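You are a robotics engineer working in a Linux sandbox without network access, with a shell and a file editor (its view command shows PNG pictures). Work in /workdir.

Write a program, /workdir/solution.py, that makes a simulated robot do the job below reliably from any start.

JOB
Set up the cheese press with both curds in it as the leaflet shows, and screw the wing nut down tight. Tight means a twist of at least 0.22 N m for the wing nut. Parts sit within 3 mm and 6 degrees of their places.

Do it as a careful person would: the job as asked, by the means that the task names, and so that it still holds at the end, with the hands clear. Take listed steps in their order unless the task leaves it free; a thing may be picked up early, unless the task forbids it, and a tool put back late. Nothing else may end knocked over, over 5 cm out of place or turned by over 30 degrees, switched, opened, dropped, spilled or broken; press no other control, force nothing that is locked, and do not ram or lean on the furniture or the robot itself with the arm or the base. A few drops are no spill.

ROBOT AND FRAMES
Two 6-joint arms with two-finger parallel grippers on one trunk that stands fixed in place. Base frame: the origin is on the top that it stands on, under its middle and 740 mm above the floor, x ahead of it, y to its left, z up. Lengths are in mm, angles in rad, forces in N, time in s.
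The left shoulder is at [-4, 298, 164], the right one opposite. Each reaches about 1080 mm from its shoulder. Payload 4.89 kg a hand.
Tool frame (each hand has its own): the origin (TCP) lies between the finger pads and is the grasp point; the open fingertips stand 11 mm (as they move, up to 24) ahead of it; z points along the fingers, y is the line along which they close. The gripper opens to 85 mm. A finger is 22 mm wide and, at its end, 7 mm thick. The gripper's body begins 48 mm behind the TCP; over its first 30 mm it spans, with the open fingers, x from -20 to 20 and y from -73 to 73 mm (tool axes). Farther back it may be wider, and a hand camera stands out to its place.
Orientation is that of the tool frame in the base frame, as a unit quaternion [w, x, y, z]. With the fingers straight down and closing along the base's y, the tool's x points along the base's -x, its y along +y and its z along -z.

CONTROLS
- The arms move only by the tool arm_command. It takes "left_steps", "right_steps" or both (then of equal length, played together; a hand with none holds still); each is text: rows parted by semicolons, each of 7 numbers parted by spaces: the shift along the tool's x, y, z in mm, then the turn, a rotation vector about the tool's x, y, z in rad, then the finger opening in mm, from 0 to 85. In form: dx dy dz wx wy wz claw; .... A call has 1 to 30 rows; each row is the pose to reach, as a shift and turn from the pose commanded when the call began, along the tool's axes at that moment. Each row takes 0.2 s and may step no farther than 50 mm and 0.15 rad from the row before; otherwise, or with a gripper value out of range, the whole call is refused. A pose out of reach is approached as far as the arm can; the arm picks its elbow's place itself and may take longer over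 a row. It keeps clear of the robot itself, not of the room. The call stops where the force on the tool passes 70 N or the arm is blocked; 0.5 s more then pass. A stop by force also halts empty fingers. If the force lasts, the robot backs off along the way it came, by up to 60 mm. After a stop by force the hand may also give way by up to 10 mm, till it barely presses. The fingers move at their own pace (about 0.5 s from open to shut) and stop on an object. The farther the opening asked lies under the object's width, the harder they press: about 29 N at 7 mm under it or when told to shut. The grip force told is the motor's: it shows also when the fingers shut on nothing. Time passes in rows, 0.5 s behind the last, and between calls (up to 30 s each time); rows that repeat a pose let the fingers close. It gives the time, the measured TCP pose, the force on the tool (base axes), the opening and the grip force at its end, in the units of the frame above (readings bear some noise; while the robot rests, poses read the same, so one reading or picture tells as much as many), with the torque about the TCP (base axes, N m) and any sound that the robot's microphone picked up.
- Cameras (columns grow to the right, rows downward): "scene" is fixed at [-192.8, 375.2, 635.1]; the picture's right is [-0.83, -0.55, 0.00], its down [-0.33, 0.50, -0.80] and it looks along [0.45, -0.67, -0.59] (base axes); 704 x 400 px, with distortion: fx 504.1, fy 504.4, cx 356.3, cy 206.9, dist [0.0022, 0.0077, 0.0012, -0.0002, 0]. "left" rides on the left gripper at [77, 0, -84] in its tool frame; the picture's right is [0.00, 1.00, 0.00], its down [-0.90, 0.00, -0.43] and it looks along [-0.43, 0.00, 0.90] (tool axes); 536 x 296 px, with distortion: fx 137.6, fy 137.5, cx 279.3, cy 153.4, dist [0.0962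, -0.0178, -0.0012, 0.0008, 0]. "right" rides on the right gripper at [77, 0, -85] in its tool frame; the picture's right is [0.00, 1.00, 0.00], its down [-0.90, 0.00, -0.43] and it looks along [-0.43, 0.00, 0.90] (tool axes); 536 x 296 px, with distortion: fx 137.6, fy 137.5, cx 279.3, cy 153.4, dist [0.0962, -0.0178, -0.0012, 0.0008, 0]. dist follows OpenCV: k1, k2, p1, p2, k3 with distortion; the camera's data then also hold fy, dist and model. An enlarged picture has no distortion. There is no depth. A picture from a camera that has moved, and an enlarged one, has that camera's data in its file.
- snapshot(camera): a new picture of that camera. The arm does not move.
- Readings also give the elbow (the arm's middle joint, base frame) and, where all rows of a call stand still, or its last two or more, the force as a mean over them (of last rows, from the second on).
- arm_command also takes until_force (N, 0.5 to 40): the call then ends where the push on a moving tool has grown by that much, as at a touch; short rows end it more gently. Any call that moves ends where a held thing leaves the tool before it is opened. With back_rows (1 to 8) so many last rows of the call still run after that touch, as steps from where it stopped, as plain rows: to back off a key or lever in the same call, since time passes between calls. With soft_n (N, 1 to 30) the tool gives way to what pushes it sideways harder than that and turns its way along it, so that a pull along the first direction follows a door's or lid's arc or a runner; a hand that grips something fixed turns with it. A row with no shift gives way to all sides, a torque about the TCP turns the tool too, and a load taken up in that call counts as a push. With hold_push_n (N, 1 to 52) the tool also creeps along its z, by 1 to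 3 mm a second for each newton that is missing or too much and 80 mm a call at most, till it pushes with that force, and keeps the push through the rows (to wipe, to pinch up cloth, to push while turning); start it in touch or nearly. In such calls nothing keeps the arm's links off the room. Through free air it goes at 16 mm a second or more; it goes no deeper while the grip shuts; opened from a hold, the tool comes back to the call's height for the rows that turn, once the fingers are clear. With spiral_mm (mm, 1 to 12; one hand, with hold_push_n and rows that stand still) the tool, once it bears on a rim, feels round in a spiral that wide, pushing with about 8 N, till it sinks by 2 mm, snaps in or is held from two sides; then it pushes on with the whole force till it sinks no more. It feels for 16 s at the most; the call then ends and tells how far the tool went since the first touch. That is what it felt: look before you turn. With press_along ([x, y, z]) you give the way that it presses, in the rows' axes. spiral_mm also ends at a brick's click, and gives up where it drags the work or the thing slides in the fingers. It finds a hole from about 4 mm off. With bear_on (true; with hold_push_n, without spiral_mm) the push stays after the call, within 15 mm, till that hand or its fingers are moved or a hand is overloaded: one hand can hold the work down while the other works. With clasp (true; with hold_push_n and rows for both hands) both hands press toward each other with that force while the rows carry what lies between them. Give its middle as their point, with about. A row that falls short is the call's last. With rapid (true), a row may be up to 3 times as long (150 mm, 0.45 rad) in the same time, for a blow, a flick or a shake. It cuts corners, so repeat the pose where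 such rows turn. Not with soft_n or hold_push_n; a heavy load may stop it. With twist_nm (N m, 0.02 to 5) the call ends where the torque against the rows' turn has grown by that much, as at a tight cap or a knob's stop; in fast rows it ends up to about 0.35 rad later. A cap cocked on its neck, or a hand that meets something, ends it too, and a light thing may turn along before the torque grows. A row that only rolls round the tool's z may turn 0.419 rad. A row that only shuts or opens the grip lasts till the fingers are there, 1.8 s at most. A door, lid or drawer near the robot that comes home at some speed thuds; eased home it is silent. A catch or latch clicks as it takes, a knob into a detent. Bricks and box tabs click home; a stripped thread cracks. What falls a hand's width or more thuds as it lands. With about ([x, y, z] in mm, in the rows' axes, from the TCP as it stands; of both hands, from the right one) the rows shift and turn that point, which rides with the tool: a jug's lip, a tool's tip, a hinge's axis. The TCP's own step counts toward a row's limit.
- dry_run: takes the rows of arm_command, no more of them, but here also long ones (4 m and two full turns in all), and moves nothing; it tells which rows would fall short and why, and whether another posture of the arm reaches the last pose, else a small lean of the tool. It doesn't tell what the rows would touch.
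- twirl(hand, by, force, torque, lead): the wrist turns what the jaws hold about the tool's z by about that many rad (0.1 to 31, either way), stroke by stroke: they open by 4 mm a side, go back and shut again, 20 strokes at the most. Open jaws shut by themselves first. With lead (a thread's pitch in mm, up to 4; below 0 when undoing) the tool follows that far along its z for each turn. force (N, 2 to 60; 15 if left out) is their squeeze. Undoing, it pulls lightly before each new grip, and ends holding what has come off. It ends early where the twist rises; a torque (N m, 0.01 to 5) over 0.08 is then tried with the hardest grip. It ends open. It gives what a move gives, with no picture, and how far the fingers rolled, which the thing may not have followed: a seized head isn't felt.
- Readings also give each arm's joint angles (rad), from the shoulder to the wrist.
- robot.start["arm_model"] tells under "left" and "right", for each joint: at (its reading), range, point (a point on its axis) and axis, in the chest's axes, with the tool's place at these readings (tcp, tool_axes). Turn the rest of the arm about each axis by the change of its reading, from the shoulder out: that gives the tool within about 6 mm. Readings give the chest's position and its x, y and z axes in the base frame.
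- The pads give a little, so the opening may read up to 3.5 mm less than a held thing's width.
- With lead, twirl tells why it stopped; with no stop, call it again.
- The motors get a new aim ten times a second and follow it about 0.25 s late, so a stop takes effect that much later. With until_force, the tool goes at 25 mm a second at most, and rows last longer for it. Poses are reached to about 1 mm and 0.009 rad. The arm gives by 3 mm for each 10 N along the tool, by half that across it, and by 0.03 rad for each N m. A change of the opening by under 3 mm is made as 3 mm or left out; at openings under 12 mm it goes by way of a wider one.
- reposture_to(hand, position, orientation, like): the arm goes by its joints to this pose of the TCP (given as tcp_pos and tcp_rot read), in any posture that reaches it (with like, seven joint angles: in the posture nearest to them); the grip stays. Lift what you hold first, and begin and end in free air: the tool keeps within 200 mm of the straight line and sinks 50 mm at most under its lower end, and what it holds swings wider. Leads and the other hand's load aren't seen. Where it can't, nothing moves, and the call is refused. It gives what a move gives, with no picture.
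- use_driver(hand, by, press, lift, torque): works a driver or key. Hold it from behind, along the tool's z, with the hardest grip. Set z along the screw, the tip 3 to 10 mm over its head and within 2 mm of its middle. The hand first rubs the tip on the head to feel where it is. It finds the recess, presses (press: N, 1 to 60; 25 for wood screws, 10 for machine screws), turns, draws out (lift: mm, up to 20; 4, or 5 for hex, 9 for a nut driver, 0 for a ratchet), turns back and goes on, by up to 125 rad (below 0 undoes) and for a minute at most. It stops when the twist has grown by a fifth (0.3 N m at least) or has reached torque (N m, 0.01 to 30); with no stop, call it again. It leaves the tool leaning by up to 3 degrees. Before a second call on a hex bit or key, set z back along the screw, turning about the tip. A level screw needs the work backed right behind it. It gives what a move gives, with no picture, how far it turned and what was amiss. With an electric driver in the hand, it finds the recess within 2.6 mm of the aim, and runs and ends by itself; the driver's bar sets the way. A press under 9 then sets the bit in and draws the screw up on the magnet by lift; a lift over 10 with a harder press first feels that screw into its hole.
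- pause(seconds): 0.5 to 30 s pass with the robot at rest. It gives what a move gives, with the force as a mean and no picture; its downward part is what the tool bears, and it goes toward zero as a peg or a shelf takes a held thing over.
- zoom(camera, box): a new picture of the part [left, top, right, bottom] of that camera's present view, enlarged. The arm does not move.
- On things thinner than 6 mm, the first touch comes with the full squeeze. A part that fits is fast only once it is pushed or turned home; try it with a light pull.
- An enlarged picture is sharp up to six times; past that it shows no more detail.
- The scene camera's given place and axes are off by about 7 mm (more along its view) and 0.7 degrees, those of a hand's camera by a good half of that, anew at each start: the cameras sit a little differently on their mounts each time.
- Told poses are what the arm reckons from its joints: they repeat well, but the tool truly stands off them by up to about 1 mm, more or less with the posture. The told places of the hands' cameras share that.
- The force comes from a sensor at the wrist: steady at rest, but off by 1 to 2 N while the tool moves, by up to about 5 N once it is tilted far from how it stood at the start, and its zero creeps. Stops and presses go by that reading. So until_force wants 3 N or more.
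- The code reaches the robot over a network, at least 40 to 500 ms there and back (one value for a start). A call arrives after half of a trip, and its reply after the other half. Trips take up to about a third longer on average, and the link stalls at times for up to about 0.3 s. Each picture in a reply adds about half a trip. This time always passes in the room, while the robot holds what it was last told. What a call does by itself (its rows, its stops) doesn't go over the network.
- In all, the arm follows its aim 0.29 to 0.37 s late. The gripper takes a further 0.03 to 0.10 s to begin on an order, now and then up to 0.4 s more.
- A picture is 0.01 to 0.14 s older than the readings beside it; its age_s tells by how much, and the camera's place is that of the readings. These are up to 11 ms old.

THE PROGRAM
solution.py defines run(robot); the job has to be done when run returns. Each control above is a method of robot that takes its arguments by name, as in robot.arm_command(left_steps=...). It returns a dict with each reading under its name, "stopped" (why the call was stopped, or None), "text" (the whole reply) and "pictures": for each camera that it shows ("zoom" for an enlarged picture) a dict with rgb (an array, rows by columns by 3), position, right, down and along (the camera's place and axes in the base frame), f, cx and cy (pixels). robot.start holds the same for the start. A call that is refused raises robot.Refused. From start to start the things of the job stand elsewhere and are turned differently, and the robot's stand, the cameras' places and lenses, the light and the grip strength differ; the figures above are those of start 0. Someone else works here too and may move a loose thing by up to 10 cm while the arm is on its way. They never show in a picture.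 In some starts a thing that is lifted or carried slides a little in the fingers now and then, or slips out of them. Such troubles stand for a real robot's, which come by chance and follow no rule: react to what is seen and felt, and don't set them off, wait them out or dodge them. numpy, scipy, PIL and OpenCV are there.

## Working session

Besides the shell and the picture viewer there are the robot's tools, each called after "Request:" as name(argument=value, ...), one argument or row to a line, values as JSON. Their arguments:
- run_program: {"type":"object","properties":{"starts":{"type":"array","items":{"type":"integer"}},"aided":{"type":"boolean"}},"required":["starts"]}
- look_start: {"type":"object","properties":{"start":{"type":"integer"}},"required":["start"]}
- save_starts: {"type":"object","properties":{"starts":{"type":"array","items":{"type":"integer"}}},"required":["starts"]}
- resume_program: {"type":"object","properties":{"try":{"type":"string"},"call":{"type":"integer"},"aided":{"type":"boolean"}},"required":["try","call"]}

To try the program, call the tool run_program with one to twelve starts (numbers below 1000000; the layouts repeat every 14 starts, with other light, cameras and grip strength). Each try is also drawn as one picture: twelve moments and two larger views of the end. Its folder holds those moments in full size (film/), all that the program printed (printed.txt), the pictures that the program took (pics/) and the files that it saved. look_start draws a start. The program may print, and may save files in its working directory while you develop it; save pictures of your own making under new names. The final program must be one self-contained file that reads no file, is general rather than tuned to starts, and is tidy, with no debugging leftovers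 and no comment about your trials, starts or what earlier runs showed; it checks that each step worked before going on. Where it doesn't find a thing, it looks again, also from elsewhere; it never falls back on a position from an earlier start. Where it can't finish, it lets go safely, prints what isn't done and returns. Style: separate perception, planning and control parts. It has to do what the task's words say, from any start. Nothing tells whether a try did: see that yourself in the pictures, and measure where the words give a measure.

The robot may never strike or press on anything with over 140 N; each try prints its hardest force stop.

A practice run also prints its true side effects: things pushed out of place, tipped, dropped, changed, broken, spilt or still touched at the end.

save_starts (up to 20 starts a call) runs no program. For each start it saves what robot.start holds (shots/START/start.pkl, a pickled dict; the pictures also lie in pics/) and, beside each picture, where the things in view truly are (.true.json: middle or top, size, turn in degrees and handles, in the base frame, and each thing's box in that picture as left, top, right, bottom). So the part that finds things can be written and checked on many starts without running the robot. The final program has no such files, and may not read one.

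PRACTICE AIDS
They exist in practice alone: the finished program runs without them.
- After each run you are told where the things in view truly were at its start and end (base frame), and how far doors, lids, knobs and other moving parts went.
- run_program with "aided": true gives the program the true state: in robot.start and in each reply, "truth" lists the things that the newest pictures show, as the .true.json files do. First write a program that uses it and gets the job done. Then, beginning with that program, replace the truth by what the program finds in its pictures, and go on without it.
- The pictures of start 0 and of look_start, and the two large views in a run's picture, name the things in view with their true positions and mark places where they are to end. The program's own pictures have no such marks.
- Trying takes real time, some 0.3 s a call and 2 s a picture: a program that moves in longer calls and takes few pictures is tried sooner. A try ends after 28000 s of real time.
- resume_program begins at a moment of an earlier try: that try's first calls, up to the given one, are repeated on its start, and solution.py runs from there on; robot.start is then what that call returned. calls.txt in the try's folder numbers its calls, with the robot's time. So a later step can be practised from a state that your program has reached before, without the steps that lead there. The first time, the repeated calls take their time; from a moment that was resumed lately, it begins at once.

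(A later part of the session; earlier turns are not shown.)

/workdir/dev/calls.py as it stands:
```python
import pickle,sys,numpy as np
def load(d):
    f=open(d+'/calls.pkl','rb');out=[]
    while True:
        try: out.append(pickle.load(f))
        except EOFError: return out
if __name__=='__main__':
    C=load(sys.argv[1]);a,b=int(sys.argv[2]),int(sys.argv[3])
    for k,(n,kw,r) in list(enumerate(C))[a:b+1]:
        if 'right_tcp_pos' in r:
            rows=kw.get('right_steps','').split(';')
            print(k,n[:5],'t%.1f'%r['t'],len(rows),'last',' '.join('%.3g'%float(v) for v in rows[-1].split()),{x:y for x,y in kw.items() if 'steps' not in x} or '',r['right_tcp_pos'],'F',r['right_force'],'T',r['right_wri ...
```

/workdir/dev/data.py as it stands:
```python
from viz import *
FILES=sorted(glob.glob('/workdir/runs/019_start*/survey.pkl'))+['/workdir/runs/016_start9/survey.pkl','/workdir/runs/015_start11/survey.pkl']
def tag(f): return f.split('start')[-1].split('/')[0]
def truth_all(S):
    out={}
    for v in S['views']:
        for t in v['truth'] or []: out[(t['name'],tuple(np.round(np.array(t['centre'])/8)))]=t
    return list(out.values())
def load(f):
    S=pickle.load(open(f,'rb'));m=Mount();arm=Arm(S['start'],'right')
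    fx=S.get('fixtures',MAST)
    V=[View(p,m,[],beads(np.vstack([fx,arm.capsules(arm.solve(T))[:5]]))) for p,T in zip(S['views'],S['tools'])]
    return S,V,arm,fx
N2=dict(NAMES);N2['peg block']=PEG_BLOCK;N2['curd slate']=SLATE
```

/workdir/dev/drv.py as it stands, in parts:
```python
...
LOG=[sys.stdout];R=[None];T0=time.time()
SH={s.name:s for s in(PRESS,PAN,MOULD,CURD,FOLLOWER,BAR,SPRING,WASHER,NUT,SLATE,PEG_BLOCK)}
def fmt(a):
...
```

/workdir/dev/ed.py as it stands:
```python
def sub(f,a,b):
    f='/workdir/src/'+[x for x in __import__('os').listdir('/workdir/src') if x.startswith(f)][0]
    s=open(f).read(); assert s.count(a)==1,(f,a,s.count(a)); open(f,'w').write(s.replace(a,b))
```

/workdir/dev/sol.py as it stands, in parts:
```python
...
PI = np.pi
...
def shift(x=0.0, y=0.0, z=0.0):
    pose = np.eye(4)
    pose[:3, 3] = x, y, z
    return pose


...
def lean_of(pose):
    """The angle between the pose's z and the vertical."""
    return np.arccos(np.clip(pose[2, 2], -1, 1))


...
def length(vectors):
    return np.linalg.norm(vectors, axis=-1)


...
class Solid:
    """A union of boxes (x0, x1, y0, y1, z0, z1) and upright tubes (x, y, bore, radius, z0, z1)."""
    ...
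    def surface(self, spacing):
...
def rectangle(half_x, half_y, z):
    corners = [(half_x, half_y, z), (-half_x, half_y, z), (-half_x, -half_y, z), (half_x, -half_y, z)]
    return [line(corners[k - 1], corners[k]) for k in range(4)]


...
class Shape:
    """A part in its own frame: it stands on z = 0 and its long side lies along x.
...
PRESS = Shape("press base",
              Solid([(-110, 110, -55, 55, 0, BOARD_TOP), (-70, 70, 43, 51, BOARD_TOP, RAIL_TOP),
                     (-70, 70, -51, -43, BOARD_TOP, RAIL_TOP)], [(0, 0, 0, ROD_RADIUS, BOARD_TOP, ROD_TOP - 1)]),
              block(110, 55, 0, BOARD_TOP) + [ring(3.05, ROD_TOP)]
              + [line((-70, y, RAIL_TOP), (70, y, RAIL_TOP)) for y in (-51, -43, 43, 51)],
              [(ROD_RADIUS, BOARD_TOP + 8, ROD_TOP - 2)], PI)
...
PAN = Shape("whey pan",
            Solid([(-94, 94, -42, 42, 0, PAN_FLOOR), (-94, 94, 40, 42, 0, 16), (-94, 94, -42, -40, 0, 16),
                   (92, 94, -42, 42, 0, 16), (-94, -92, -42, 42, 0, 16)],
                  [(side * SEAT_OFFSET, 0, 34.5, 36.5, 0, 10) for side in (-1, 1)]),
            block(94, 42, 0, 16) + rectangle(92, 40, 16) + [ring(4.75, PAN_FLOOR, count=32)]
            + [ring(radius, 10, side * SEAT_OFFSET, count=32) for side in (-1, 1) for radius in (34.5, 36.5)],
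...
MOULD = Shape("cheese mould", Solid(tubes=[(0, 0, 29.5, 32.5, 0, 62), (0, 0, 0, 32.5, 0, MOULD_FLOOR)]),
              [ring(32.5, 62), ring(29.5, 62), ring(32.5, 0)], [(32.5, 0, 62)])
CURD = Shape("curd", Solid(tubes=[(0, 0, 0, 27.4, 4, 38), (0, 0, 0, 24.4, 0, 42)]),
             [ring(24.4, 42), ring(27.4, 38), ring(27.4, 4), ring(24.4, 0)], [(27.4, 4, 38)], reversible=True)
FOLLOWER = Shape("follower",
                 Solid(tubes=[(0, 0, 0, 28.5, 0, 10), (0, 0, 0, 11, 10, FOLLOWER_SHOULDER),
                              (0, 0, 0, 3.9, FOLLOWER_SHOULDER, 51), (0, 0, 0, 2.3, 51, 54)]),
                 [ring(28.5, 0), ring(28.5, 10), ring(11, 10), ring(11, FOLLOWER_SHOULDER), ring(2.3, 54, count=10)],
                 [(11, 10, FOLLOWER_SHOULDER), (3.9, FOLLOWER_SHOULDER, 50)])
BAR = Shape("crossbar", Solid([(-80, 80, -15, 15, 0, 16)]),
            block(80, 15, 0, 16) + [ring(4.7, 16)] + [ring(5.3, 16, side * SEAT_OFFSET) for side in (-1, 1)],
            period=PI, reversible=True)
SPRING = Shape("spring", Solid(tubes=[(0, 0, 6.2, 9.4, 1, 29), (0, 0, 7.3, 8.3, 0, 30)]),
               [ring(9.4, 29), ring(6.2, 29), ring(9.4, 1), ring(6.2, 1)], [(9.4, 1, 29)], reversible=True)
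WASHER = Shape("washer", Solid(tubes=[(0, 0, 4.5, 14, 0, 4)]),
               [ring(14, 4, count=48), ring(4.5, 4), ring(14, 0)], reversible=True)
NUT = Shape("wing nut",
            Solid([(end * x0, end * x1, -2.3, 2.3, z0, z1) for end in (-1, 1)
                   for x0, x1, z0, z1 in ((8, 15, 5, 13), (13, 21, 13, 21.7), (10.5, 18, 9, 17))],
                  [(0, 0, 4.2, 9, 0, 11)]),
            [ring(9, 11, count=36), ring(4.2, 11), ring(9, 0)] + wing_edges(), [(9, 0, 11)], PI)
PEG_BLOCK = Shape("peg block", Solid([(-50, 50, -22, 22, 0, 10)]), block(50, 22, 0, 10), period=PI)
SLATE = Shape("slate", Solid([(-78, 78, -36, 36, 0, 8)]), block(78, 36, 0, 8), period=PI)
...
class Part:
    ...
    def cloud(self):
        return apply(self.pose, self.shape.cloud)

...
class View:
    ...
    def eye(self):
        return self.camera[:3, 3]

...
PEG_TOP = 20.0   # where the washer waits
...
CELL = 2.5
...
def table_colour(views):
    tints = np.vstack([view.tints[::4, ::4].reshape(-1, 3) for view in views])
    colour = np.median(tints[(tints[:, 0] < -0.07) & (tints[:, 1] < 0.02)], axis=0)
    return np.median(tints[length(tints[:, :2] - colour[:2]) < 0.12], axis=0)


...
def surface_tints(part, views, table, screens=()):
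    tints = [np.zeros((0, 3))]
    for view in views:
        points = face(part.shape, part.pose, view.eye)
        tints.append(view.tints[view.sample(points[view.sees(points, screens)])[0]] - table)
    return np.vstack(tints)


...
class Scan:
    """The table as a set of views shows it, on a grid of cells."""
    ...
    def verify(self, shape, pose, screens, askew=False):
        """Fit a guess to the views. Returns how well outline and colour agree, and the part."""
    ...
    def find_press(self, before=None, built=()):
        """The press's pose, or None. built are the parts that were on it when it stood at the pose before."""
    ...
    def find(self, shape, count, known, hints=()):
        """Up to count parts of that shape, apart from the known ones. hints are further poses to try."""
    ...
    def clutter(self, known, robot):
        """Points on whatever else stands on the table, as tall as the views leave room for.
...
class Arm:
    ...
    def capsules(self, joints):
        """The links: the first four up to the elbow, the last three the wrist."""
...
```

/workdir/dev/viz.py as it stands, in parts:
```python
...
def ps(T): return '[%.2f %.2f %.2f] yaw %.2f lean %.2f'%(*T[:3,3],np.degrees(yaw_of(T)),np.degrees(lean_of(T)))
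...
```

```bash
cd /workdir/dev; python3 slips2.py; cat stress.py; cat kin.py
```

```text
026_start42 #472 wing nut 2s move 1 z 43 rod 133 [([-129, -25, 10], '0')]
026_start50 #209 follower 8s move 2 z 135 rod 154 [([-8, 54, 100], '0'), ([-179, -79, 26], '0')]
026_start50 #354 wing nut 7s move 2 z 138 rod 233 []
026_start54 #171 curd 6s move 2 z 156 rod 314 [([1, 51, 52], '0'), ([-207, 311, 21], '0')]
028_start60 #115 whey pan 5s move 2 z 122 rod 278 [([-217, 297, 8], '0')]
028_start61 #162 curd 6s move 2 z 216 rod 285 [([10, 52, 52], '0'), ([40, 266, 21], '0')]
028_start63 #81 cheese mould 5s move 2 z 134 rod 226 [([-286, 14, 31], '0'), ([-172, 238, 33], '90')]
028_start65 #54 whey pan 7s move 2 z 52 rod 206 [([-202, 58, 8], '0')]
028_start66 #547 wing nut 3s move 1 z 43 rod 130 [([-128, -9, 10], '0')]
028_start67 #348 wing nut 7s move 2 z 222 rod 102 [([-99, 28, 11], '0')]
031_start72 #379 wing nut 5s move 2 z 73 rod 158 [([-134, -68, 8], '116')]
031_start75 #105 cheese mould 6s move 2 z 141 rod 320 [([10, 51, 60], '0'), ([-176, 282, 31], '0')]
031_start79 #412 spring 8s move 2 z 186 rod 112 [([-159, 91, 10], '90')]
031_start79 #537 washer 3s move 1 z 42 rod 129 [([-126, -23, 3], '0')]
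031_start80 #52 whey pan 2s move 1 z 51 rod 129 [([-164, 21, 8], '0')]
031_start81 #129 curd 6s move 2 z 129 rod 232 [([-124, 215, 21], '0'), ([22, 271, 21], '0')]
038_start85 #1558 wing nut 1726s move 1052 z 381 rod 282 []
038_start88 #68 whey pan 2s move 1 z 52 rod 320 [([-218, 302, 8], '0')]
038_start88 #442 wing nut 13s move 3 z 197 rod 95 [([-219, -79, 8], '121')]
038_start91 #214 follower 6s move 2 z 183 rod 187 [([-111, -135, 27], '0'), ([-206, -204, 27], '0')]
038_start92 #54 whey pan 6s move 2 z 224 rod 238 [([-258, 46, 8], '0')]
40_start100 #250 curd 5s move 2 z 276 rod 314 [([10, 52, 52], '0'), ([136, 273, 21], '0')]
40_start106 #81 cheese mould 6s move 2 z 140 rod 81 [([-299, 243, 31], '0'), ([-41, 147, 42], '0')]
040_start99 #334 wing nut 15s move 5 z 224 rod 7 [([105, 23, 8], '119')]
"""practice only: lay parts on their sides (or the washer on the table) before their step"""
from drv import *
import drv
def lay(w,seat,rs,invert=False,spot=None):
    shape=seat.shape;part=min((p for p in w.loose if p.shape is shape),key=lambda p:flat_gap(p.pose,w.press.pose));space=w.space(part)
    if shape is WASHER:
        w.take(part,seat);w.set_aside();return
    tilts=list(rs.permutation([.65,-.65]))+[.8,-.8,.45,-.45]
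    holds={NUT:[Hold(43,58,(0,0,16),3,heading=PI/2)],CURD:[Hold(55,76,(0,0,21),8)]}.get(shape,HOLDS[shape])
    if invert: holds=[Hold(65,OPEN,(0,0,14),10)];tilts=[2.3,-2.3,2.1,-2.1]
    if not any(way_to_take(space,part,h,t) for t in tilts for h in holds) and not invert:
        w.fetch(part,seat);part=w.set_aside();space=w.space(part)
    keep=sol.choose_grasp,sol.ways_to_rest,sol.is_handy
    def choose(space,part,*a): return next(filter(None,(way_to_take(space,part,h,t) for t in tilts for h in holds)),None)
    def ways(part,grip):
        for angle in ((PI-.05,PI-.3) if invert else (rs.uniform(1.2,1.7) if shape is NUT else 1.5,1.45,1.3,1.15)):
            lean=min([turn(s*grip[:3,1]*angle) for s in(-1,1)],key=lambda l:(l@grip)[2,2]);t=Part(shape,turn(Z*rs.uniform(0,2*PI))@lean)
            yield shift(*-t.middle[:2],-t.underside)@t.pose,2*PI
    try:
        sol.choose_grasp=choose;w.take(part,seat)
        sol.ways_to_rest,sol.is_handy=ways,lambda *a:True;w.set_aside()
    finally: sol.choose_grasp,sol.ways_to_rest,sol.is_handy=keep
def stress(robot,shapes,seed):
    rs=np.random.default_rng(seed);todo=list(shapes);orig=Workshop.fit_part
    def fit_part(w,seat):
        if seat.shape in todo and not w.load and any(p.shape is seat.shape for p in w.loose):
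            todo.remove(seat.shape);log('aside','HARNESS lays',seat.shape.name);lay(w,seat,rs);w.recover()
        return orig(w,seat)
    Workshop.fit_part=fit_part;whole(robot)
def lab(robot,shapes,seed):
    rs=np.random.default_rng(seed);LOG[0]=open('log.txt','w');R[0]=Rec(robot);R[0].start0=robot.start;w=Workshop(R[0]);R[1:]=[w]
    w.clear_the_view();w.persist(w.calibrate_camera)
    def right(seat):
        if not w.load:
            parts=[p for p in w.loose if p.shape is seat.shape]
            if not parts: raise Trouble('not found')
            w.fetch(min(parts,key=lambda p:(not p.tipped,flat_gap(p.pose,w.press.pose))),seat)
        w.set_aside()
    for shape in shapes:
        rake=isinstance(shape,list);shape=shape[0] if rake else shape
        inv=shape=='inv';shape=MOULD if inv else shape;seat=last_seat(shape)
        try:
            log('aside','HARNESS lays',shape.name);lay(w,seat,rs)
            if inv: w.recover();w.loose=[p for p in w.loose if p.shape is not MOULD or p.tipped]+[];lay(w,seat,rs,True)
        except (Trouble,ValueError) as e: print('harness trouble',e)
        w.recover();log('aside','LIES',[(p.middle.round().tolist(),round(np.degrees(lean_of(p.pose))),round(np.degrees(np.arcsin(p.pose[2,0])))) for p in w.loose if p.shape is shape])
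        if rake:
            try:
                part=min((p for p in w.loose if p.shape is shape),key=lambda p:not p.tipped);sp=w.space(part);room=sp.floor_plan();cl=part.cloud[::5]
                for b in rs.permutation(16)*PI/8:
                    way=turn(Z*b)[:3,0];back=((cl-part.middle)@way).min()
                    if min(room(cl+d*way).min() for d in (20,40,70))<25 or sp.inland(part.middle+70*way)<-20: continue
                    plan=way_to_push(sp,part,b,[shift(back+a,0,8) for a in(-11,20,40,60,55)],shift(*60*way)@part.pose,quarters=[int(rs.integers(4))])
                    if plan: break
                log('aside','HARNESS rakes',part.middle,way,np.degrees(yaw_of(plan.tools[0])-b),'axis',part.pose[:3,2]);w.hand.opening=8;w.inspect(part,backed(plan.tools[0],45),True,.05);w.push(part,plan);w.recover()
                log('aside','RAKED',[(p.middle.round().tolist(),round(np.degrees(lean_of(p.pose)))) for p in w.loose if p.shape is shape],Part(shape,plan.outcome).middle)
            except (Trouble,ValueError,AttributeError) as e: print('harness trouble',e);w.recover()
        try: w.persist(right,seat);print('RIGHTED',shape.name,'#',R[0].n)
        except Trouble as e: print('FAILED',shape.name,e);break
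    w.stand_down()
"""offline planner test: no physics, no pictures"""
import sys,re
from drv import *
import drv
from data import FILES,tag
sol.log=lambda *a,**k: (NOTES.append(' '.join(map(fmt,a))) if a[0] in('aside','no route') or (a[0]=='grasp' and (a[3]>1 or a[2].cost)) else None)
NOTES=[]
class KHand(Hand):
    def __init__(s,arm):
        s.arm=arm;s.aim=s.pose=tool_down([480,-300,380],0);s.opening=s.width=85;s.holding=False;s.balks=[];s.force=s.torque=np.zeros(3);s.rowsn=0
    def play(s,poses,**o):
        for p in poses:
            if s.arm.solve(p,0) is None: NOTES.append('UNREACH '+ps(p));break
        s.rowsn+=len(poses);s.aim=s.pose=poses[-1]
    def move(s,*legs,step=40.):
        path=[s.aim]
        for leg in legs: path+=paced(path[-1],leg,step)
        s.play(path)
    def set_fingers(s,o): s.opening=s.width=o
    def grip(s,w): s.opening=w-8;s.width=w;s.holding=True;return True
    def cradle(s,w): s.opening=s.width=w-5.3;s.holding=True;return True
    def feel(s,leg,speed,force=4.): s.play(leg);return False
class K(Workshop):
    def look(s,*a,**k): return None
    def refit(s,*a,**k): pass
    def check_load(s,**k): pass
    def skim(s,tool,hold): NOTES.append('skim');return s.reach_in(tool)
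    def take_stock(s): s.survey(SURVEY)
    def stroke(s,nut,sweep,before):
        if sweep<PI-.01: NOTES.append('sweep %.2f'%sweep)
        s.hand.play([screwed(s.hand.aim,nut.pose,sweep)]);nut.pose=screwed(nut.pose,nut.pose,sweep);return .5*(nut.pose[2,3]<WASHER_TOP),nut.pose[2,3]<WASHER_TOP
    def align_press(s,v): pass
FX=pickle.load(open('../runs/025_start10/state_103_trouble.pkl','rb'))
def make(t,seed):
    parts,clutter=LOADER(t)
    w=K.__new__(K);w.arm=Arm(FX['start'],'right');w.hand=KHand(w.arm);w.fixtures=FX['fixtures'];w.clutter=clutter;w.built={};w.load=w.hold=None;w.overview=[];w.table_corners=np.float32([[-100,-510],[690,-510],[690,330],[-100,330]])
    w.press=[p for p in parts if p.shape is PRESS][0];w.props=[p for p in parts if p.shape in(SLATE,PEG_BLOCK)];w.loose=[p for p in parts if p.shape in HOLDS]
    rs=np.random.default_rng(seed)
    if seed:
        for k in range(3):
            p=[w.press,*w.loose][rs.integers(len(w.loose)+1) if k else 0]
            if abs(p.pose[2,3])>3 or lean_of(p.pose)>.05: continue
            other=cKDTree(np.vstack([clutter]+[q.cloud for q in parts if q is not p])[:,:2])
            for _ in range(60):
                a=rs.uniform(0,2*PI);d=rs.uniform(30,100);T=shift(d*np.cos(a),d*np.sin(a))@p.pose@turn(Z*rs.uniform(-.4,.4));c=apply(T,p.shape.cloud)[:,:2]
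                if other.query(c)[0].min()>8 and length(c-[60,-420]).min()>85 and length(c).min()>70 and c[:,0].min()>20:
                    p.pose=T;NOTES.append('moved %s to %s'%(p.shape.name,T[:2,3].round()));break
    return w
def LOADER(t):
    d=pickle.load(open(f'det_{t}.pkl','rb'))
    return [Part(SH[n],p) for n,p in d[1]],d[2]
if __name__=='__main__':
  for seed in map(int,sys.argv[1].split(',')):
    for t in (sys.argv[2:] or map(tag,FILES)):
        NOTES.clear();w=make(t,seed);t0=time.time();res='ok'
        try:
            for seat in LEAFLET:
                w.fit_part(seat)
                if seat.shape is CURD:
                    n=w.hand.rowsn;w.nudge(seat,shift(.1))
                    if n==w.hand.rowsn: NOTES.append('NO NUDGE')
            w.tighten()
        except Trouble as e: res='FAIL %s: %s'%(seat.shape.name,e)
        keep=NOTES if res!='ok' else [n for n in NOTES if not n.startswith(('grasp','moved'))]
        print('layout',int(t)%14,'tag',t,'seed',seed,res,'cpu %.0f'%(time.time()-t0),'rows',w.hand.rowsn,'|',' ; '.join(re.sub(r'Hold\(.*cost=([\d.]+)\)',r'h\1',n) for n in keep[-7:]),flush=True)
```

```bash
cd /workdir/dev; grep -l "det_" *.py; for f in $(grep -l "dump.*det_" *.py); do echo "== $f"; cat $f; done; cat ed.py mk.py; cat rec.py
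```

```text
kin.py
u4.py
u5.py
u7.py
== u4.py
from data import *
import sol
ORDER=[(PRESS,1),(SLATE,1),(PEG_BLOCK,1),(PAN,1),(BAR,1),(MOULD,2),(CURD,2),(FOLLOWER,2),(SPRING,1),(WASHER,1),(NUT,1)]
RES={}
for f in FILES[int(sys.argv[1]):int(sys.argv[2])]:
    t0=time.time();S,V,arm,fx=load(f);V[0].mount.error=np.load('mount_%s.npy'%tag(f));sc=Scan(V,table_colour(V));T=truth_all(S);rows=[]
    def lg(_,name,fits):
        for m,p,q,c in fits:
            t=min(T,key=lambda t:length(p.middle-t['centre']));d=p.middle-t['centre']
            ok=N2.get(t['name']) is p.shape and length(d)<12 and (lean_of(p.pose)>.8)==(t['tilt']>45)
            rows.append((name,ok,m,q,c,d,t['name'],np.degrees(lean_of(p.pose)),t['tilt']))
    sol.log=lg;known=[]
    for sh,n in ORDER: known+=sc.find(sh,n,known)
    t1=time.time();cl=sc.clutter(known,np.vstack([fx,arm.capsules(np.zeros(6)+.5)[:1]]))
    print(tag(f),len(known),'%.1fs %.1fs'%(t1-t0,time.time()-t1),len(cl),flush=True)
    pickle.dump((rows,[(p.shape.name,p.pose) for p in known],cl,sc.top,sc.bare),open('det_%s.pkl'%tag(f),'wb'))
def sub(f,a,b):
    f='/workdir/src/'+[x for x in __import__('os').listdir('/workdir/src') if x.startswith(f)][0]
    s=open(f).read(); assert s.count(a)==1,(f,a,s.count(a)); open(f,'w').write(s.replace(a,b))
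import sys,glob,re
src=''.join(open(f).read() for f in sorted(glob.glob('/workdir/src/s*.py')))
open('/workdir/dev/sol.py','w').write(src)
clean=''.join(l for l in src.splitlines(True) if not re.match(r'\s*log\(',l))
compile(clean,'x','exec');open('/workdir/dev/final.py','w').write(clean)
"""dev-only recording wrapper"""
import pickle,numpy as np,time
class Rec:
    def __init__(s,robot,verbose=False):
        s.r=robot;s.start=robot.start;s.Refused=robot.Refused;s.n=0;s.width=85;s.truth={};s.t=robot.start.get('t',0);s.verbose=verbose
        s.f=open('calls.pkl','wb');pickle.dump(('start',{},robot.start),s.f)
    def __getattr__(s,name):
        def call(**kw):
            r=getattr(s.r,name)(**kw);s.n+=1;s.last=r;s.t=r.get('t',s.t);s.width=r.get('right_grip_width',s.width)
            pickle.dump((name,kw,{k:(v if k!='pictures' else {c:{a:b for a,b in p.items() if a!='rgb'} for c,p in v.items()}) for k,v in r.items()}),s.f);s.f.flush()
            if r.get('stopped') and 'changed by as much' not in r['stopped']: print('   #%d t=%.0f %s STOP %s'%(s.n,s.t,name,r.get('stopped')))
            if s.verbose and 'right_tcp_pos' in r: print('   #%d'%s.n,name,{k:v for k,v in kw.items() if 'steps' not in k},r['right_tcp_pos'],'F',r['right_force'],'T',r['right_wrist_torque'],'w',r['right_grip_width'],r['right_grip_force'])
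            return r
        return call
```

```bash
cd /workdir/dev; cat > e50.py <<'EOF'
from ed import sub
sub('s0','''        self.cloud = solid.surface(5.0)
''','''        self.cloud = solid.surface(max(np.ptp(solid.bounds, axis=0).max() / 50, 5.0))
''')
sub('s0','''
OPEN = 85.0
''','''CARD = Shape("leaflet", Solid([(-150, 150, -210, 210, 0, 8)]), rectangle(150, 210, 8), period=PI)

OPEN = 85.0
''')
sub('s1b','''PEG_BLOCK: (0.30, -0.12, -0.05, 0.10)}
''','''PEG_BLOCK: (0.30, -0.12, -0.05, 0.10), CARD: (0.17, 0.03, 0.45, 0.14)}
PROPS = (CARD, SLATE, PEG_BLOCK)
''')
sub('s1b','''    poses = [np.eye(4), shift(z=PEG_TOP)] if shape is WASHER else [np.eye(4)]
''','''    poses = {WASHER: [np.eye(4), shift(z=PEG_TOP)], CARD: []}.get(shape, [np.eye(4)])
''')
sub('s1b','''# The turns by which parts fall over.
''','''# The turns by which parts fall over, and by which the leaflet leans on its stand.
''')
sub('s1b','''for side in (1, -1)]}
CELL''','''for side in (1, -1)], CARD: [-Y * PI / 3]}
CELL''')
sub('s1b','''spin = min(3 / shape.radius, 0.2) if''','''spin = np.clip(3 / shape.radius, 0.024, 0.2) if''')
sub('s1b','''rise = 0.5 if shape in (PRESS, SLATE, PEG_BLOCK) else 4''','''rise = 0.5 if shape in (PRESS, *PROPS) else 4''')
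sub('s4','''        for shape in (SLATE, PEG_BLOCK):
''','''        for shape in PROPS:
''')
EOF
python3 e50.py; python3 mk.py; sed -i 's/SLATE,PEG_BLOCK)}/SLATE,PEG_BLOCK,CARD)}/' drv.py
cat > x4.py <<'EOF'
from data import *
import sol
for f in FILES:
    S,V,arm,fx=load(f);V[0].mount.error=np.load('mount_%s.npy'%tag(f));sc=Scan(V,table_colour(V));T=truth_all(S)
    t=[t for t in T if 'pressing' in t['name']][0]
    known=[Part(PRESS,sc.find_press()) if not setattr(sol,'log',lambda *a:None) else 0]
    sol.log=lambda _,n,fits:print('   ',' | '.join('%.2f %s'%(m,ps(p.pose)) for m,p in sorted(fits,key=lambda e:-e[0])[:3]))
    t0=time.time();c=sc.find(CARD,1,known)
    print(tag(f),t['centre'],t['yaw'],t['size'],'%.1fs'%(time.time()-t0),c and np.median(surface_tints(c[0],V,sc.table),axis=0))
EOF
python3 x4.py
```

```text
    0.66 [591.24 -251.59 130.61] yaw 0.58 lean 60.00 | 0.00 [237.50 -421.53 129.90] yaw 90.12 lean 60.00 | 0.00 [179.11 -421.95 129.90] yaw 90.17 lean 60.00
28 [606.0, -251.0, 133.0] -89.0 [420.0, 193.0, 265.0] 1.3s [0.22 0.1  0.33]
    0.70 [597.52 -226.55 130.63] yaw 1.10 lean 60.00 | 0.00 [176.47 -423.85 129.90] yaw 90.14 lean 60.00 | 0.00 [236.08 -423.71 129.90] yaw 90.08 lean 60.00
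29 [612.0, -226.0, 133.0] -89.0 [420.0, 193.0, 265.0] 1.2s [0.24 0.08 0.22]
    0.72 [589.36 -240.55 130.84] yaw 1.25 lean 60.00 | 0.00 [242.03 -423.55 129.90] yaw 90.15 lean 60.00 | 0.00 [179.23 -423.79 129.90] yaw 90.16 lean 60.00
30 [604.0, -239.0, 133.0] -89.0 [420.0, 193.0, 265.0] 1.4s [0.22 0.09 0.31]
    0.68 [596.80 -237.33 129.91] yaw 0.02 lean 60.00 | 0.23 [596.72 -269.65 130.11] yaw 0.02 lean 60.00 | 0.00 [233.85 -422.35 129.90] yaw 90.30 lean 60.00
31 [612.0, -237.0, 133.0] -90.0 [420.0, 193.0, 265.0] 1.4s [0.23 0.1  0.23]
    0.65 [595.88 -437.21 130.14] yaw -0.00 lean 60.00 | 0.38 [595.97 -475.08 130.10] yaw 0.02 lean 60.00 | 0.00 [374.94 -620.91 129.90] yaw 90.35 lean 60.00
32 [612.0, -437.0, 133.0] -90.0 [420.0, 193.0, 265.0] 1.3s [0.2  0.11 0.32]
    0.68 [590.50 -221.00 130.83] yaw -0.18 lean 60.00 | 0.00 [179.11 -421.91 129.90] yaw 90.26 lean 60.00 | 0.00 [232.61 -421.54 129.90] yaw 90.27 lean 60.00
33 [606.0, -222.0, 133.0] -90.0 [420.0, 193.0, 265.0] 1.3s [ 0.25  0.07 -0.  ]
    0.70 [600.09 -246.73 130.46] yaw 0.20 lean 60.00 | 0.21 [600.19 -274.73 130.34] yaw 0.20 lean 60.00 | 0.00 [174.51 -422.86 129.90] yaw 90.26 lean 60.00
34 [615.0, -247.0, 133.0] -90.0 [420.0, 193.0, 265.0] 1.4s [0.24 0.08 0.14]
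    0.76 [591.08 -304.34 130.94] yaw 0.12 lean 60.00 | 0.37 [591.29 -372.09 130.76] yaw 0.14 lean 60.00 | 0.00 [351.57 -522.21 129.90] yaw 90.03 lean 60.00
35 [606.0, -303.0, 133.0] -90.0 [420.0, 193.0, 265.0] 1.4s [0.22 0.1  0.31]
    0.66 [589.99 -250.53 130.47] yaw 1.26 lean 60.00 | 0.00 [175.20 -422.08 129.90] yaw 90.31 lean 60.00 | 0.00 [237.99 -421.70 129.90] yaw 90.21 lean 60.00
36 [605.0, -252.0, 133.0] -89.0 [420.0, 193.0, 265.0] 1.4s [0.21 0.11 0.26]
    0.72 [597.53 -286.80 130.67] yaw 0.01 lean 60.00 | 0.35 [597.60 -317.67 130.47] yaw 0.05 lean 60.00 | 0.04 [280.95 -471.62 129.90] yaw 90.05 lean 60.00
38 [612.0, -287.0, 133.0] -90.0 [420.0, 193.0, 265.0] 1.4s [0.21 0.1  0.23]
    0.69 [595.96 -239.37 130.33] yaw 1.08 lean 60.00 | 0.00 [237.69 -421.93 129.90] yaw 90.10 lean 60.00 | 0.00 [178.25 -422.25 129.90] yaw 90.16 lean 60.00
40 [609.0, -238.0, 133.0] -89.0 [420.0, 193.0, 265.0] 1.3s [0.23 0.1  0.33]
    0.68 [597.59 -236.84 130.26] yaw 0.06 lean 60.00 | 0.00 [237.26 -421.86 129.90] yaw 90.11 lean 60.00 | 0.00 [178.22 -422.28 129.90] yaw 90.27 lean 60.00
41 [612.0, -237.0, 133.0] -90.0 [420.0, 193.0, 265.0] 1.4s [0.23 0.09 0.22]
    0.70 [595.81 -236.85 130.35] yaw 0.03 lean 60.00 | 0.00 [236.66 -421.94 129.90] yaw 90.18 lean 60.00 | 0.00 [174.98 -422.14 129.90] yaw 90.29 lean 60.00
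9 [612.0, -237.0, 133.0] -90.0 [420.0, 193.0, 265.0] 1.3s [0.22 0.09 0.22]
    0.73 [598.19 -253.92 130.56] yaw -0.98 lean 60.00 | 0.00 [171.90 -423.42 129.90] yaw 90.22 lean 60.00 | 0.00 [234.81 -423.03 129.90] yaw 90.31 lean 60.00
11 [612.0, -254.0, 133.0] -91.0 [420.0, 193.0, 265.0] 1.2s [0.22 0.08 0.3 ]
numpy/_core/fromnumeric.py:3860: RuntimeWarning: Mean of empty slice.
  return _methods._mean(a, axis=axis, dtype=dtype,
numpy/_core/_methods.py:144: RuntimeWarning: invalid value encountered in scalar divide
  ret = ret.dtype.type(ret / rcount)
```

```bash
cd /workdir/dev; cat > e51.py <<'EOF'
from ed import sub
sub('s1b','''CARD: (0.17, 0.03, 0.45, 0.14)}''','''CARD: (0.22, 0.09, 0.25, 0.12)}''')
sub('s1b',''', CARD: [-Y * PI / 3]}''',''',
         CARD: [Y * PI / 3, -Y * PI / 3]}''')
EOF
python3 e51.py; python3 mk.py; python3 -W error x4.py 2>&1 | tail -22 | cut -c1-200
```

```text
    tints = surface_tints(part, self.views, self.table, screens)
  File "/workdir/dev/sol.py", line 621, in surface_tints
    points = face(part.shape, part.pose, view.eye)
  File "/workdir/dev/sol.py", line 615, in face
    return apply(pose, points[depth <= np.median(depth) + 0.1])
                                       ~~~~~~~~~^^^^^^^
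    return _ureduce(a, func=_median, keepdims=keepdims, axis=axis, out=out,
                    overwrite_input=overwrite_input)
    r = func(a, **kwargs)
    rout = mean(part[indexer], axis=axis, out=out)
    return _methods._mean(a, axis=axis, dtype=dtype,
           ~~~~~~~~~~~~~~^^^^^^^^^^^^^^^^^^^^^^^^^^^
                          out=out, **kwargs)
                          ^^^^^^^^^^^^^^^^^^
    warnings.warn("Mean of empty slice.", RuntimeWarning, stacklevel=2)
    ~~~~~~~~~~~~~^^^^^^^^^^^^^^^^^^^^^^^^^^^^^^^^^^^^^^^^^^^^^^^^^^^^^^
RuntimeWarning: Mean of empty slice.
```

```bash
cd /workdir/dev; cat > e52.py <<'EOF'
from ed import sub
sub('s1b','''shape.cloud[::len(shape.cloud) // 400 + 1]''','''shape.cloud[::len(shape.cloud) // 800 * 2 + 1]''')
sub('s1b','''        fits += [self.verify(shape, pose, screens, askew=True) for pose in hints]
        log("find", shape.name, fits)
''','''        for merit, part in sorted(fits, key=lambda entry: -entry[0])[:(count + 1) * (shape not in PROPS)]:
            leaning = self.verify(shape, part.pose, screens, askew=True)   # it may rest partly on something
            if leaning[0] > merit + 0.1:
                fits.append(leaning)
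        fits += [self.verify(shape, pose, screens, askew=True) for pose in hints]
        log("find", shape.name, fits)
''')
EOF
python3 e52.py; python3 mk.py; cat > x5.py <<'EOF'
"""detection on the saved surveys against the truth; writes det_TAG.pkl"""
from data import *
import sol
N2['cheese pressing frame leaflet']=CARD
ORDER=[(CARD,1),(SLATE,1),(PEG_BLOCK,1),(PAN,1),(MOULD,2),(CURD,2),(FOLLOWER,2),(BAR,1),(SPRING,1),(WASHER,1),(NUT,1)]
for f in FILES[int(sys.argv[1])::2]:
    t0=time.time();S,V,arm,fx=load(f);V[0].mount.error=np.load('mount_%s.npy'%tag(f));sc=Scan(V,table_colour(V));T=truth_all(S);M={}
    sol.log=lambda _,n,fits:M.update({p:m for m,p in fits});known=[Part(PRESS,sc.find_press())]
    for sh,n in ORDER: known+=sc.find(sh,n,known)
    out=[]
    for p in known[1:]:
        t=min((t for t in T if N2.get(t['name']) is p.shape),key=lambda t:length(p.middle-t['centre']));d=length((p.middle-t['centre'])[:2])
        out.append('%s %.2f%s%s'%(p.shape.name.split()[-1][:5],M[p],' D%.0f'%d if d>3 and p.shape is not CARD else '',' L%.0f/%.0f'%(np.degrees(lean_of(p.pose)),t['tilt']) if lean_of(p.pose)>.01 and p.shape is not CARD else ''))
    cl=sc.clutter(known,np.vstack([fx,arm.capsules(np.zeros(6)+.5)[:1]]))
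    print(tag(f),len(known),'%.0fs'%(time.time()-t0),len(cl),' | '.join(out),flush=True)
    pickle.dump(([],[(p.shape.name,p.pose) for p in known],cl,sc.top,sc.bare),open('det_%s.pkl'%tag(f),'wb'))
EOF
mkdir -p det_old; cp det_*.pkl det_old/; export OMP_NUM_THREADS=1; python3 -W error x5.py 0 > o1.txt 2>&1 & python3 -W error x5.py 1 > o2.txt 2>&1; wait; cat o1.txt o2.txt
```

```text
Exception ignored in: <_io.FileIO name='/workdir/runs/019_start28/survey.pkl' mode='rb' closefd=True>
Traceback (most recent call last):
  File "/workdir/dev/data.py", line 10, in load
    S=pickle.load(open(f,'rb'));m=Mount();arm=Arm(S['start'],'right')
ResourceWarning: unclosed file <_io.BufferedReader name='/workdir/runs/019_start28/survey.pkl'>
28 15 35s 10578 leafl 0.69 | slate 0.59 | block 0.46 | pan 0.53 | mould 0.71 | mould 0.70 | curd 0.63 | curd 0.62 | follo 0.50 | follo 0.48 | cross 0.60 | sprin 0.61 | washe 0.48 | nut 0.41
Exception ignored in: <_io.FileIO name='det_28.pkl' mode='wb' closefd=True>
Traceback (most recent call last):
  File "/workdir/dev/x5.py", line 16, in <module>
    pickle.dump(([],[(p.shape.name,p.pose) for p in known],cl,sc.top,sc.bare),open('det_%s.pkl'%tag(f),'wb'))
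ResourceWarning: unclosed file <_io.BufferedWriter name='det_28.pkl'>
Exception ignored in: <_io.FileIO name='/workdir/runs/019_start30/survey.pkl' mode='rb' closefd=True>
Traceback (most recent call last):
  File "/workdir/dev/data.py", line 10, in load
    S=pickle.load(open(f,'rb'));m=Mount();arm=Arm(S['start'],'right')
ResourceWarning: unclosed file <_io.BufferedReader name='/workdir/runs/019_start30/survey.pkl'>
30 15 32s 7811 leafl 0.51 | slate 0.68 | block 0.49 | pan 0.62 | mould 0.78 | mould 0.74 | curd 0.70 | curd 0.69 | follo 0.56 | follo 0.55 | cross 0.69 | sprin 0.72 | washe 0.59 | nut 0.52
Exception ignored in: <_io.FileIO name='det_30.pkl' mode='wb' closefd=True>
Traceback (most recent call last):
  File "/workdir/dev/x5.py", line 16, in <module>
    pickle.dump(([],[(p.shape.name,p.pose) for p in known],cl,sc.top,sc.bare),open('det_%s.pkl'%tag(f),'wb'))
ResourceWarning: unclosed file <_io.BufferedWriter name='det_30.pkl'>
Exception ignored in: <_io.FileIO name='/workdir/runs/019_start32/survey.pkl' mode='rb' closefd=True>
Traceback (most recent call last):
  File "/workdir/dev/data.py", line 10, in load
    S=pickle.load(open(f,'rb'));m=Mount();arm=Arm(S['start'],'right')
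ResourceWarning: unclosed file <_io.BufferedReader name='/workdir/runs/019_start32/survey.pkl'>
32 15 40s 14840 leafl 0.54 | slate 0.61 | block 0.50 | pan 0.38 | mould 0.71 | mould 0.67 | curd 0.68 | curd 0.67 | follo 0.51 | follo 0.47 | cross 0.65 | sprin 0.67 | washe 0.45 | nut 0.45
Exception ignored in: <_io.FileIO name='det_32.pkl' mode='wb' closefd=True>
Traceback (most recent call last):
  File "/workdir/dev/x5.py", line 16, in <module>
    pickle.dump(([],[(p.shape.name,p.pose) for p in known],cl,sc.top,sc.bare),open('det_%s.pkl'%tag(f),'wb'))
ResourceWarning: unclosed file <_io.BufferedWriter name='det_32.pkl'>
Exception ignored in: <_io.FileIO name='/workdir/runs/019_start34/survey.pkl' mode='rb' closefd=True>
Traceback (most recent call last):
  File "/workdir/dev/data.py", line 10, in load
    S=pickle.load(open(f,'rb'));m=Mount();arm=Arm(S['start'],'right')
ResourceWarning: unclosed file <_io.BufferedReader name='/workdir/runs/019_start34/survey.pkl'>
34 15 35s 8758 leafl 0.76 | slate 0.65 | block 0.49 | pan 0.56 | mould 0.73 | mould 0.71 | curd 0.69 | curd 0.68 | follo 0.51 | follo 0.51 | cross 0.70 | sprin 0.72 | washe 0.54 | nut 0.47
Exception ignored in: <_io.FileIO name='det_34.pkl' mode='wb' closefd=True>
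Traceback (most recent call last):
  File "/workdir/dev/x5.py", line 16, in <module>
    pickle.dump(([],[(p.shape.name,p.pose) for p in known],cl,sc.top,sc.bare),open('det_%s.pkl'%tag(f),'wb'))
ResourceWarning: unclosed file <_io.BufferedWriter name='det_34.pkl'>
Exception ignored in: <_io.FileIO name='/workdir/runs/019_start36/survey.pkl' mode='rb' closefd=True>
Traceback (most recent call last):
  File "/workdir/dev/data.py", line 10, in load
    S=pickle.load(open(f,'rb'));m=Mount();arm=Arm(S['start'],'right')
ResourceWarning: unclosed file <_io.BufferedReader name='/workdir/runs/019_start36/survey.pkl'>
36 15 37s 9763 leafl 0.44 | slate 0.61 | block 0.51 | pan 0.59 | mould 0.71 | mould 0.70 | curd 0.69 | curd 0.66 | follo 0.51 | follo 0.50 | cross 0.68 | sprin 0.69 | washe 0.51 | nut 0.41
Exception ignored in: <_io.FileIO name='det_36.pkl' mode='wb' closefd=True>
Traceback (most recent call last):
  File "/workdir/dev/x5.py", line 16, in <module>
    pickle.dump(([],[(p.shape.name,p.pose) for p in known],cl,sc.top,sc.bare),open('det_%s.pkl'%tag(f),'wb'))
ResourceWarning: unclosed file <_io.BufferedWriter name='det_36.pkl'>
Exception ignored in: <_io.FileIO name='/workdir/runs/019_start40/survey.pkl' mode='rb' closefd=True>
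Traceback (most recent call last):
  File "/workdir/dev/data.py", line 10, in load
    S=pickle.load(open(f,'rb'));m=Mount();arm=Arm(S['start'],'right')
ResourceWarning: unclosed file <_io.BufferedReader name='/workdir/runs/019_start40/survey.pkl'>
40 15 37s 9935 leafl 0.45 | slate 0.51 | block 0.50 | pan 0.59 | mould 0.73 | mould 0.68 | curd 0.65 | curd 0.64 | follo 0.51 | follo 0.50 | cross 0.69 | sprin 0.68 | washe 0.54 | nut 0.48
Exception ignored in: <_io.FileIO name='det_40.pkl' mode='wb' closefd=True>
Traceback (most recent call last):
  File "/workdir/dev/x5.py", line 16, in <module>
    pickle.dump(([],[(p.shape.name,p.pose) for p in known],cl,sc.top,sc.bare),open('det_%s.pkl'%tag(f),'wb'))
ResourceWarning: unclosed file <_io.BufferedWriter name='det_40.pkl'>
Exception ignored in: <_io.FileIO name='/workdir/runs/016_start9/survey.pkl' mode='rb' closefd=True>
Traceback (most recent call last):
  File "/workdir/dev/data.py", line 10, in load
    S=pickle.load(open(f,'rb'));m=Mount();arm=Arm(S['start'],'right')
ResourceWarning: unclosed file <_io.BufferedReader name='/workdir/runs/016_start9/survey.pkl'>
9 15 35s 9058 leafl 0.47 | slate 0.67 | block 0.52 | pan 0.61 | mould 0.68 | mould 0.66 | curd 0.66 | curd 0.65 | follo 0.55 | follo 0.53 | cross 0.73 | sprin 0.70 | washe 0.56 | nut 0.54
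Exception ignored in: <_io.FileIO name='det_9.pkl' mode='wb' closefd=True>
Traceback (most recent call last):
  File "/workdir/dev/x5.py", line 16, in <module>
    pickle.dump(([],[(p.shape.name,p.pose) for p in known],cl,sc.top,sc.bare),open('det_%s.pkl'%tag(f),'wb'))
ResourceWarning: unclosed file <_io.BufferedWriter name='det_9.pkl'>
Exception ignored in: <_io.FileIO name='/workdir/runs/019_start29/survey.pkl' mode='rb' closefd=True>
Traceback (most recent call last):
  File "/workdir/dev/data.py", line 10, in load
    S=pickle.load(open(f,'rb'));m=Mount();arm=Arm(S['start'],'right')
ResourceWarning: unclosed file <_io.BufferedReader name='/workdir/runs/019_start29/survey.pkl'>
29 15 35s 8507 leafl 0.53 | slate 0.64 | block 0.52 | pan 0.64 | mould 0.72 | mould 0.71 | curd 0.65 L10/10 | curd 0.48 | follo 0.55 | follo 0.53 | cross 0.75 | sprin 0.69 | washe 0.60 | nut 0.57
Exception ignored in: <_io.FileIO name='det_29.pkl' mode='wb' closefd=True>
Traceback (most recent call last):
  File "/workdir/dev/x5.py", line 16, in <module>
    pickle.dump(([],[(p.shape.name,p.pose) for p in known],cl,sc.top,sc.bare),open('det_%s.pkl'%tag(f),'wb'))
ResourceWarning: unclosed file <_io.BufferedWriter name='det_29.pkl'>
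Exception ignored in: <_io.FileIO name='/workdir/runs/019_start31/survey.pkl' mode='rb' closefd=True>
Traceback (most recent call last):
  File "/workdir/dev/data.py", line 10, in load
    S=pickle.load(open(f,'rb'));m=Mount();arm=Arm(S['start'],'right')
ResourceWarning: unclosed file <_io.BufferedReader name='/workdir/runs/019_start31/survey.pkl'>
31 15 36s 9490 leafl 0.76 | slate 0.49 | block 0.52 | pan 0.57 | mould 0.71 | mould 0.65 | curd 0.63 | curd 0.58 L10/10 | follo 0.53 | follo 0.53 | cross 0.69 | sprin 0.70 | washe 0.52 | nut 0.41
Exception ignored in: <_io.FileIO name='det_31.pkl' mode='wb' closefd=True>
Traceback (most recent call last):
  File "/workdir/dev/x5.py", line 16, in <module>
    pickle.dump(([],[(p.shape.name,p.pose) for p in known],cl,sc.top,sc.bare),open('det_%s.pkl'%tag(f),'wb'))
ResourceWarning: unclosed file <_io.BufferedWriter name='det_31.pkl'>
Exception ignored in: <_io.FileIO name='/workdir/runs/019_start33/survey.pkl' mode='rb' closefd=True>
Traceback (most recent call last):
  File "/workdir/dev/data.py", line 10, in load
    S=pickle.load(open(f,'rb'));m=Mount();arm=Arm(S['start'],'right')
ResourceWarning: unclosed file <_io.BufferedReader name='/workdir/runs/019_start33/survey.pkl'>
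33 15 37s 8639 leafl 0.47 | slate 0.55 | block 0.48 | pan 0.61 | mould 0.71 | mould 0.70 | curd 0.69 | curd 0.68 | follo 0.56 | follo 0.52 | cross 0.68 | sprin 0.70 | washe 0.58 | nut 0.41
Exception ignored in: <_io.FileIO name='det_33.pkl' mode='wb' closefd=True>
Traceback (most recent call last):
  File "/workdir/dev/x5.py", line 16, in <module>
    pickle.dump(([],[(p.shape.name,p.pose) for p in known],cl,sc.top,sc.bare),open('det_%s.pkl'%tag(f),'wb'))
ResourceWarning: unclosed file <_io.BufferedWriter name='det_33.pkl'>
Exception ignored in: <_io.FileIO name='/workdir/runs/019_start35/survey.pkl' mode='rb' closefd=True>
Traceback (most recent call last):
  File "/workdir/dev/data.py", line 10, in load
    S=pickle.load(open(f,'rb'));m=Mount();arm=Arm(S['start'],'right')
ResourceWarning: unclosed file <_io.BufferedReader name='/workdir/runs/019_start35/survey.pkl'>
35 15 36s 10936 leafl 0.56 | slate 0.67 | block 0.47 | pan 0.59 | mould 0.78 | mould 0.76 | curd 0.70 | curd 0.70 | follo 0.58 | follo 0.54 | cross 0.70 | sprin 0.73 | washe 0.55 | nut 0.55
Exception ignored in: <_io.FileIO name='det_35.pkl' mode='wb' closefd=True>
Traceback (most recent call last):
  File "/workdir/dev/x5.py", line 16, in <module>
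    pickle.dump(([],[(p.shape.name,p.pose) for p in known],cl,sc.top,sc.bare),open('det_%s.pkl'%tag(f),'wb'))
ResourceWarning: unclosed file <_io.BufferedWriter name='det_35.pkl'>
Exception ignored in: <_io.FileIO name='/workdir/runs/019_start38/survey.pkl' mode='rb' closefd=True>
Traceback (most recent call last):
  File "/workdir/dev/data.py", line 10, in load
    S=pickle.load(open(f,'rb'));m=Mount();arm=Arm(S['start'],'right')
ResourceWarning: unclosed file <_io.BufferedReader name='/workdir/runs/019_start38/survey.pkl'>
38 15 35s 10514 leafl 0.49 | slate 0.59 | block 0.50 | pan 0.57 | mould 0.74 | mould 0.74 | curd 0.68 | curd 0.67 | follo 0.50 | follo 0.49 | cross 0.68 | sprin 0.54 L90/90 | washe 0.50 | nut 0.46
Exception ignored in: <_io.FileIO name='det_38.pkl' mode='wb' closefd=True>
Traceback (most recent call last):
  File "/workdir/dev/x5.py", line 16, in <module>
    pickle.dump(([],[(p.shape.name,p.pose) for p in known],cl,sc.top,sc.bare),open('det_%s.pkl'%tag(f),'wb'))
ResourceWarning: unclosed file <_io.BufferedWriter name='det_38.pkl'>
Exception ignored in: <_io.FileIO name='/workdir/runs/019_start41/survey.pkl' mode='rb' closefd=True>
Traceback (most recent call last):
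  File "/workdir/dev/data.py", line 10, in load
    S=pickle.load(open(f,'rb'));m=Mount();arm=Arm(S['start'],'right')
ResourceWarning: unclosed file <_io.BufferedReader name='/workdir/runs/019_start41/survey.pkl'>
41 15 34s 9172 leafl 0.72 | slate 0.49 | block 0.48 | pan 0.50 | mould 0.67 | mould 0.67 | curd 0.63 | curd 0.63 | follo 0.52 | follo 0.49 | cross 0.59 | sprin 0.63 | washe 0.51 | nut 0.42
Exception ignored in: <_io.FileIO name='det_41.pkl' mode='wb' closefd=True>
Traceback (most recent call last):
  File "/workdir/dev/x5.py", line 16, in <module>
    pickle.dump(([],[(p.shape.name,p.pose) for p in known],cl,sc.top,sc.bare),open('det_%s.pkl'%tag(f),'wb'))
ResourceWarning: unclosed file <_io.BufferedWriter name='det_41.pkl'>
Exception ignored in: <_io.FileIO name='/workdir/runs/015_start11/survey.pkl' mode='rb' closefd=True>
Traceback (most recent call last):
  File "/workdir/dev/data.py", line 10, in load
    S=pickle.load(open(f,'rb'));m=Mount();arm=Arm(S['start'],'right')
ResourceWarning: unclosed file <_io.BufferedReader name='/workdir/runs/015_start11/survey.pkl'>
11 15 34s 9366 leafl 0.50 | slate 0.68 | block 0.48 | pan 0.60 | mould 0.77 | mould 0.76 | curd 0.70 | curd 0.68 | follo 0.54 | follo 0.53 | cross 0.72 | sprin 0.72 | washe 0.57 | nut 0.51
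Exception ignored in: <_io.FileIO name='det_11.pkl' mode='wb' closefd=True>
Traceback (most recent call last):
  File "/workdir/dev/x5.py", line 16, in <module>
    pickle.dump(([],[(p.shape.name,p.pose) for p in known],cl,sc.top,sc.bare),open('det_%s.pkl'%tag(f),'wb'))
ResourceWarning: unclosed file <_io.BufferedWriter name='det_11.pkl'>
```

```bash
cd /workdir/dev; python3 x4.py 2>&1 | cut -c1-170 | head -16
```

```text
    0.69 [591.23 -251.69 130.63] yaw 0.59 lean 60.00 | 0.41 [591.16 -235.37 130.41] yaw 0.54 lean 60.00 | 0.37 [591.66 -291.62 130.39] yaw 0.52 lean 60.00
28 [606.0, -251.0, 133.0] -89.0 [420.0, 193.0, 265.0] 6.4s [0.22 0.1  0.53]
    0.53 [597.36 -216.30 130.41] yaw 1.13 lean 60.00 | 0.39 [596.42 -169.33 130.44] yaw 1.11 lean 60.00 | 0.23 [643.47 8.31 129.90] yaw -0.22 lean 60.00
29 [612.0, -226.0, 133.0] -89.0 [420.0, 193.0, 265.0] 6.4s [0.2  0.11 0.47]
    0.51 [589.23 -230.27 130.51] yaw 1.24 lean 60.00 | 0.38 [588.19 -183.07 130.52] yaw 1.22 lean 60.00 | 0.24 [645.08 -301.87 129.90] yaw -0.17 lean 60.00
30 [604.0, -239.0, 133.0] -89.0 [420.0, 193.0, 265.0] 6.4s [0.21 0.1  0.53]
    0.76 [596.80 -237.40 129.93] yaw 0.03 lean 60.00 | 0.47 [596.69 -221.12 130.11] yaw 0.01 lean 60.00 | 0.37 [596.75 -179.72 130.00] yaw 0.03 lean 60.00
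31 [612.0, -237.0, 133.0] -90.0 [420.0, 193.0, 265.0] 6.1s [0.23 0.09 0.47]
    0.54 [595.90 -448.37 130.12] yaw 0.04 lean 60.00 | 0.47 [595.87 -421.00 130.17] yaw 0.05 lean 60.00 | 0.41 [595.92 -483.17 130.18] yaw 0.04 lean 60.00
32 [612.0, -437.0, 133.0] -90.0 [420.0, 193.0, 265.0] 6.5s [0.22 0.1  0.45]
    0.47 [590.57 -231.61 130.56] yaw -0.14 lean 60.00 | 0.45 [590.70 -205.19 130.49] yaw -0.20 lean 60.00 | 0.33 [590.51 -264.95 130.38] yaw -0.19 lean 60.00
33 [606.0, -222.0, 133.0] -90.0 [420.0, 193.0, 265.0] 6.4s [0.22 0.1  0.53]
    0.76 [600.08 -246.79 130.47] yaw 0.20 lean 60.00 | 0.43 [600.02 -231.06 130.43] yaw 0.19 lean 60.00 | 0.37 [600.22 -285.19 130.45] yaw 0.22 lean 60.00
34 [615.0, -247.0, 133.0] -90.0 [420.0, 193.0, 265.0] 6.3s [0.22 0.1  0.55]
    0.56 [591.09 -314.97 130.89] yaw 0.18 lean 60.00 | 0.50 [591.06 -288.79 130.86] yaw 0.12 lean 60.00 | 0.40 [590.97 -247.47 130.73] yaw 0.15 lean 60.00
35 [606.0, -303.0, 133.0] -90.0 [420.0, 193.0, 265.0] 6.3s [0.22 0.09 0.42]
```

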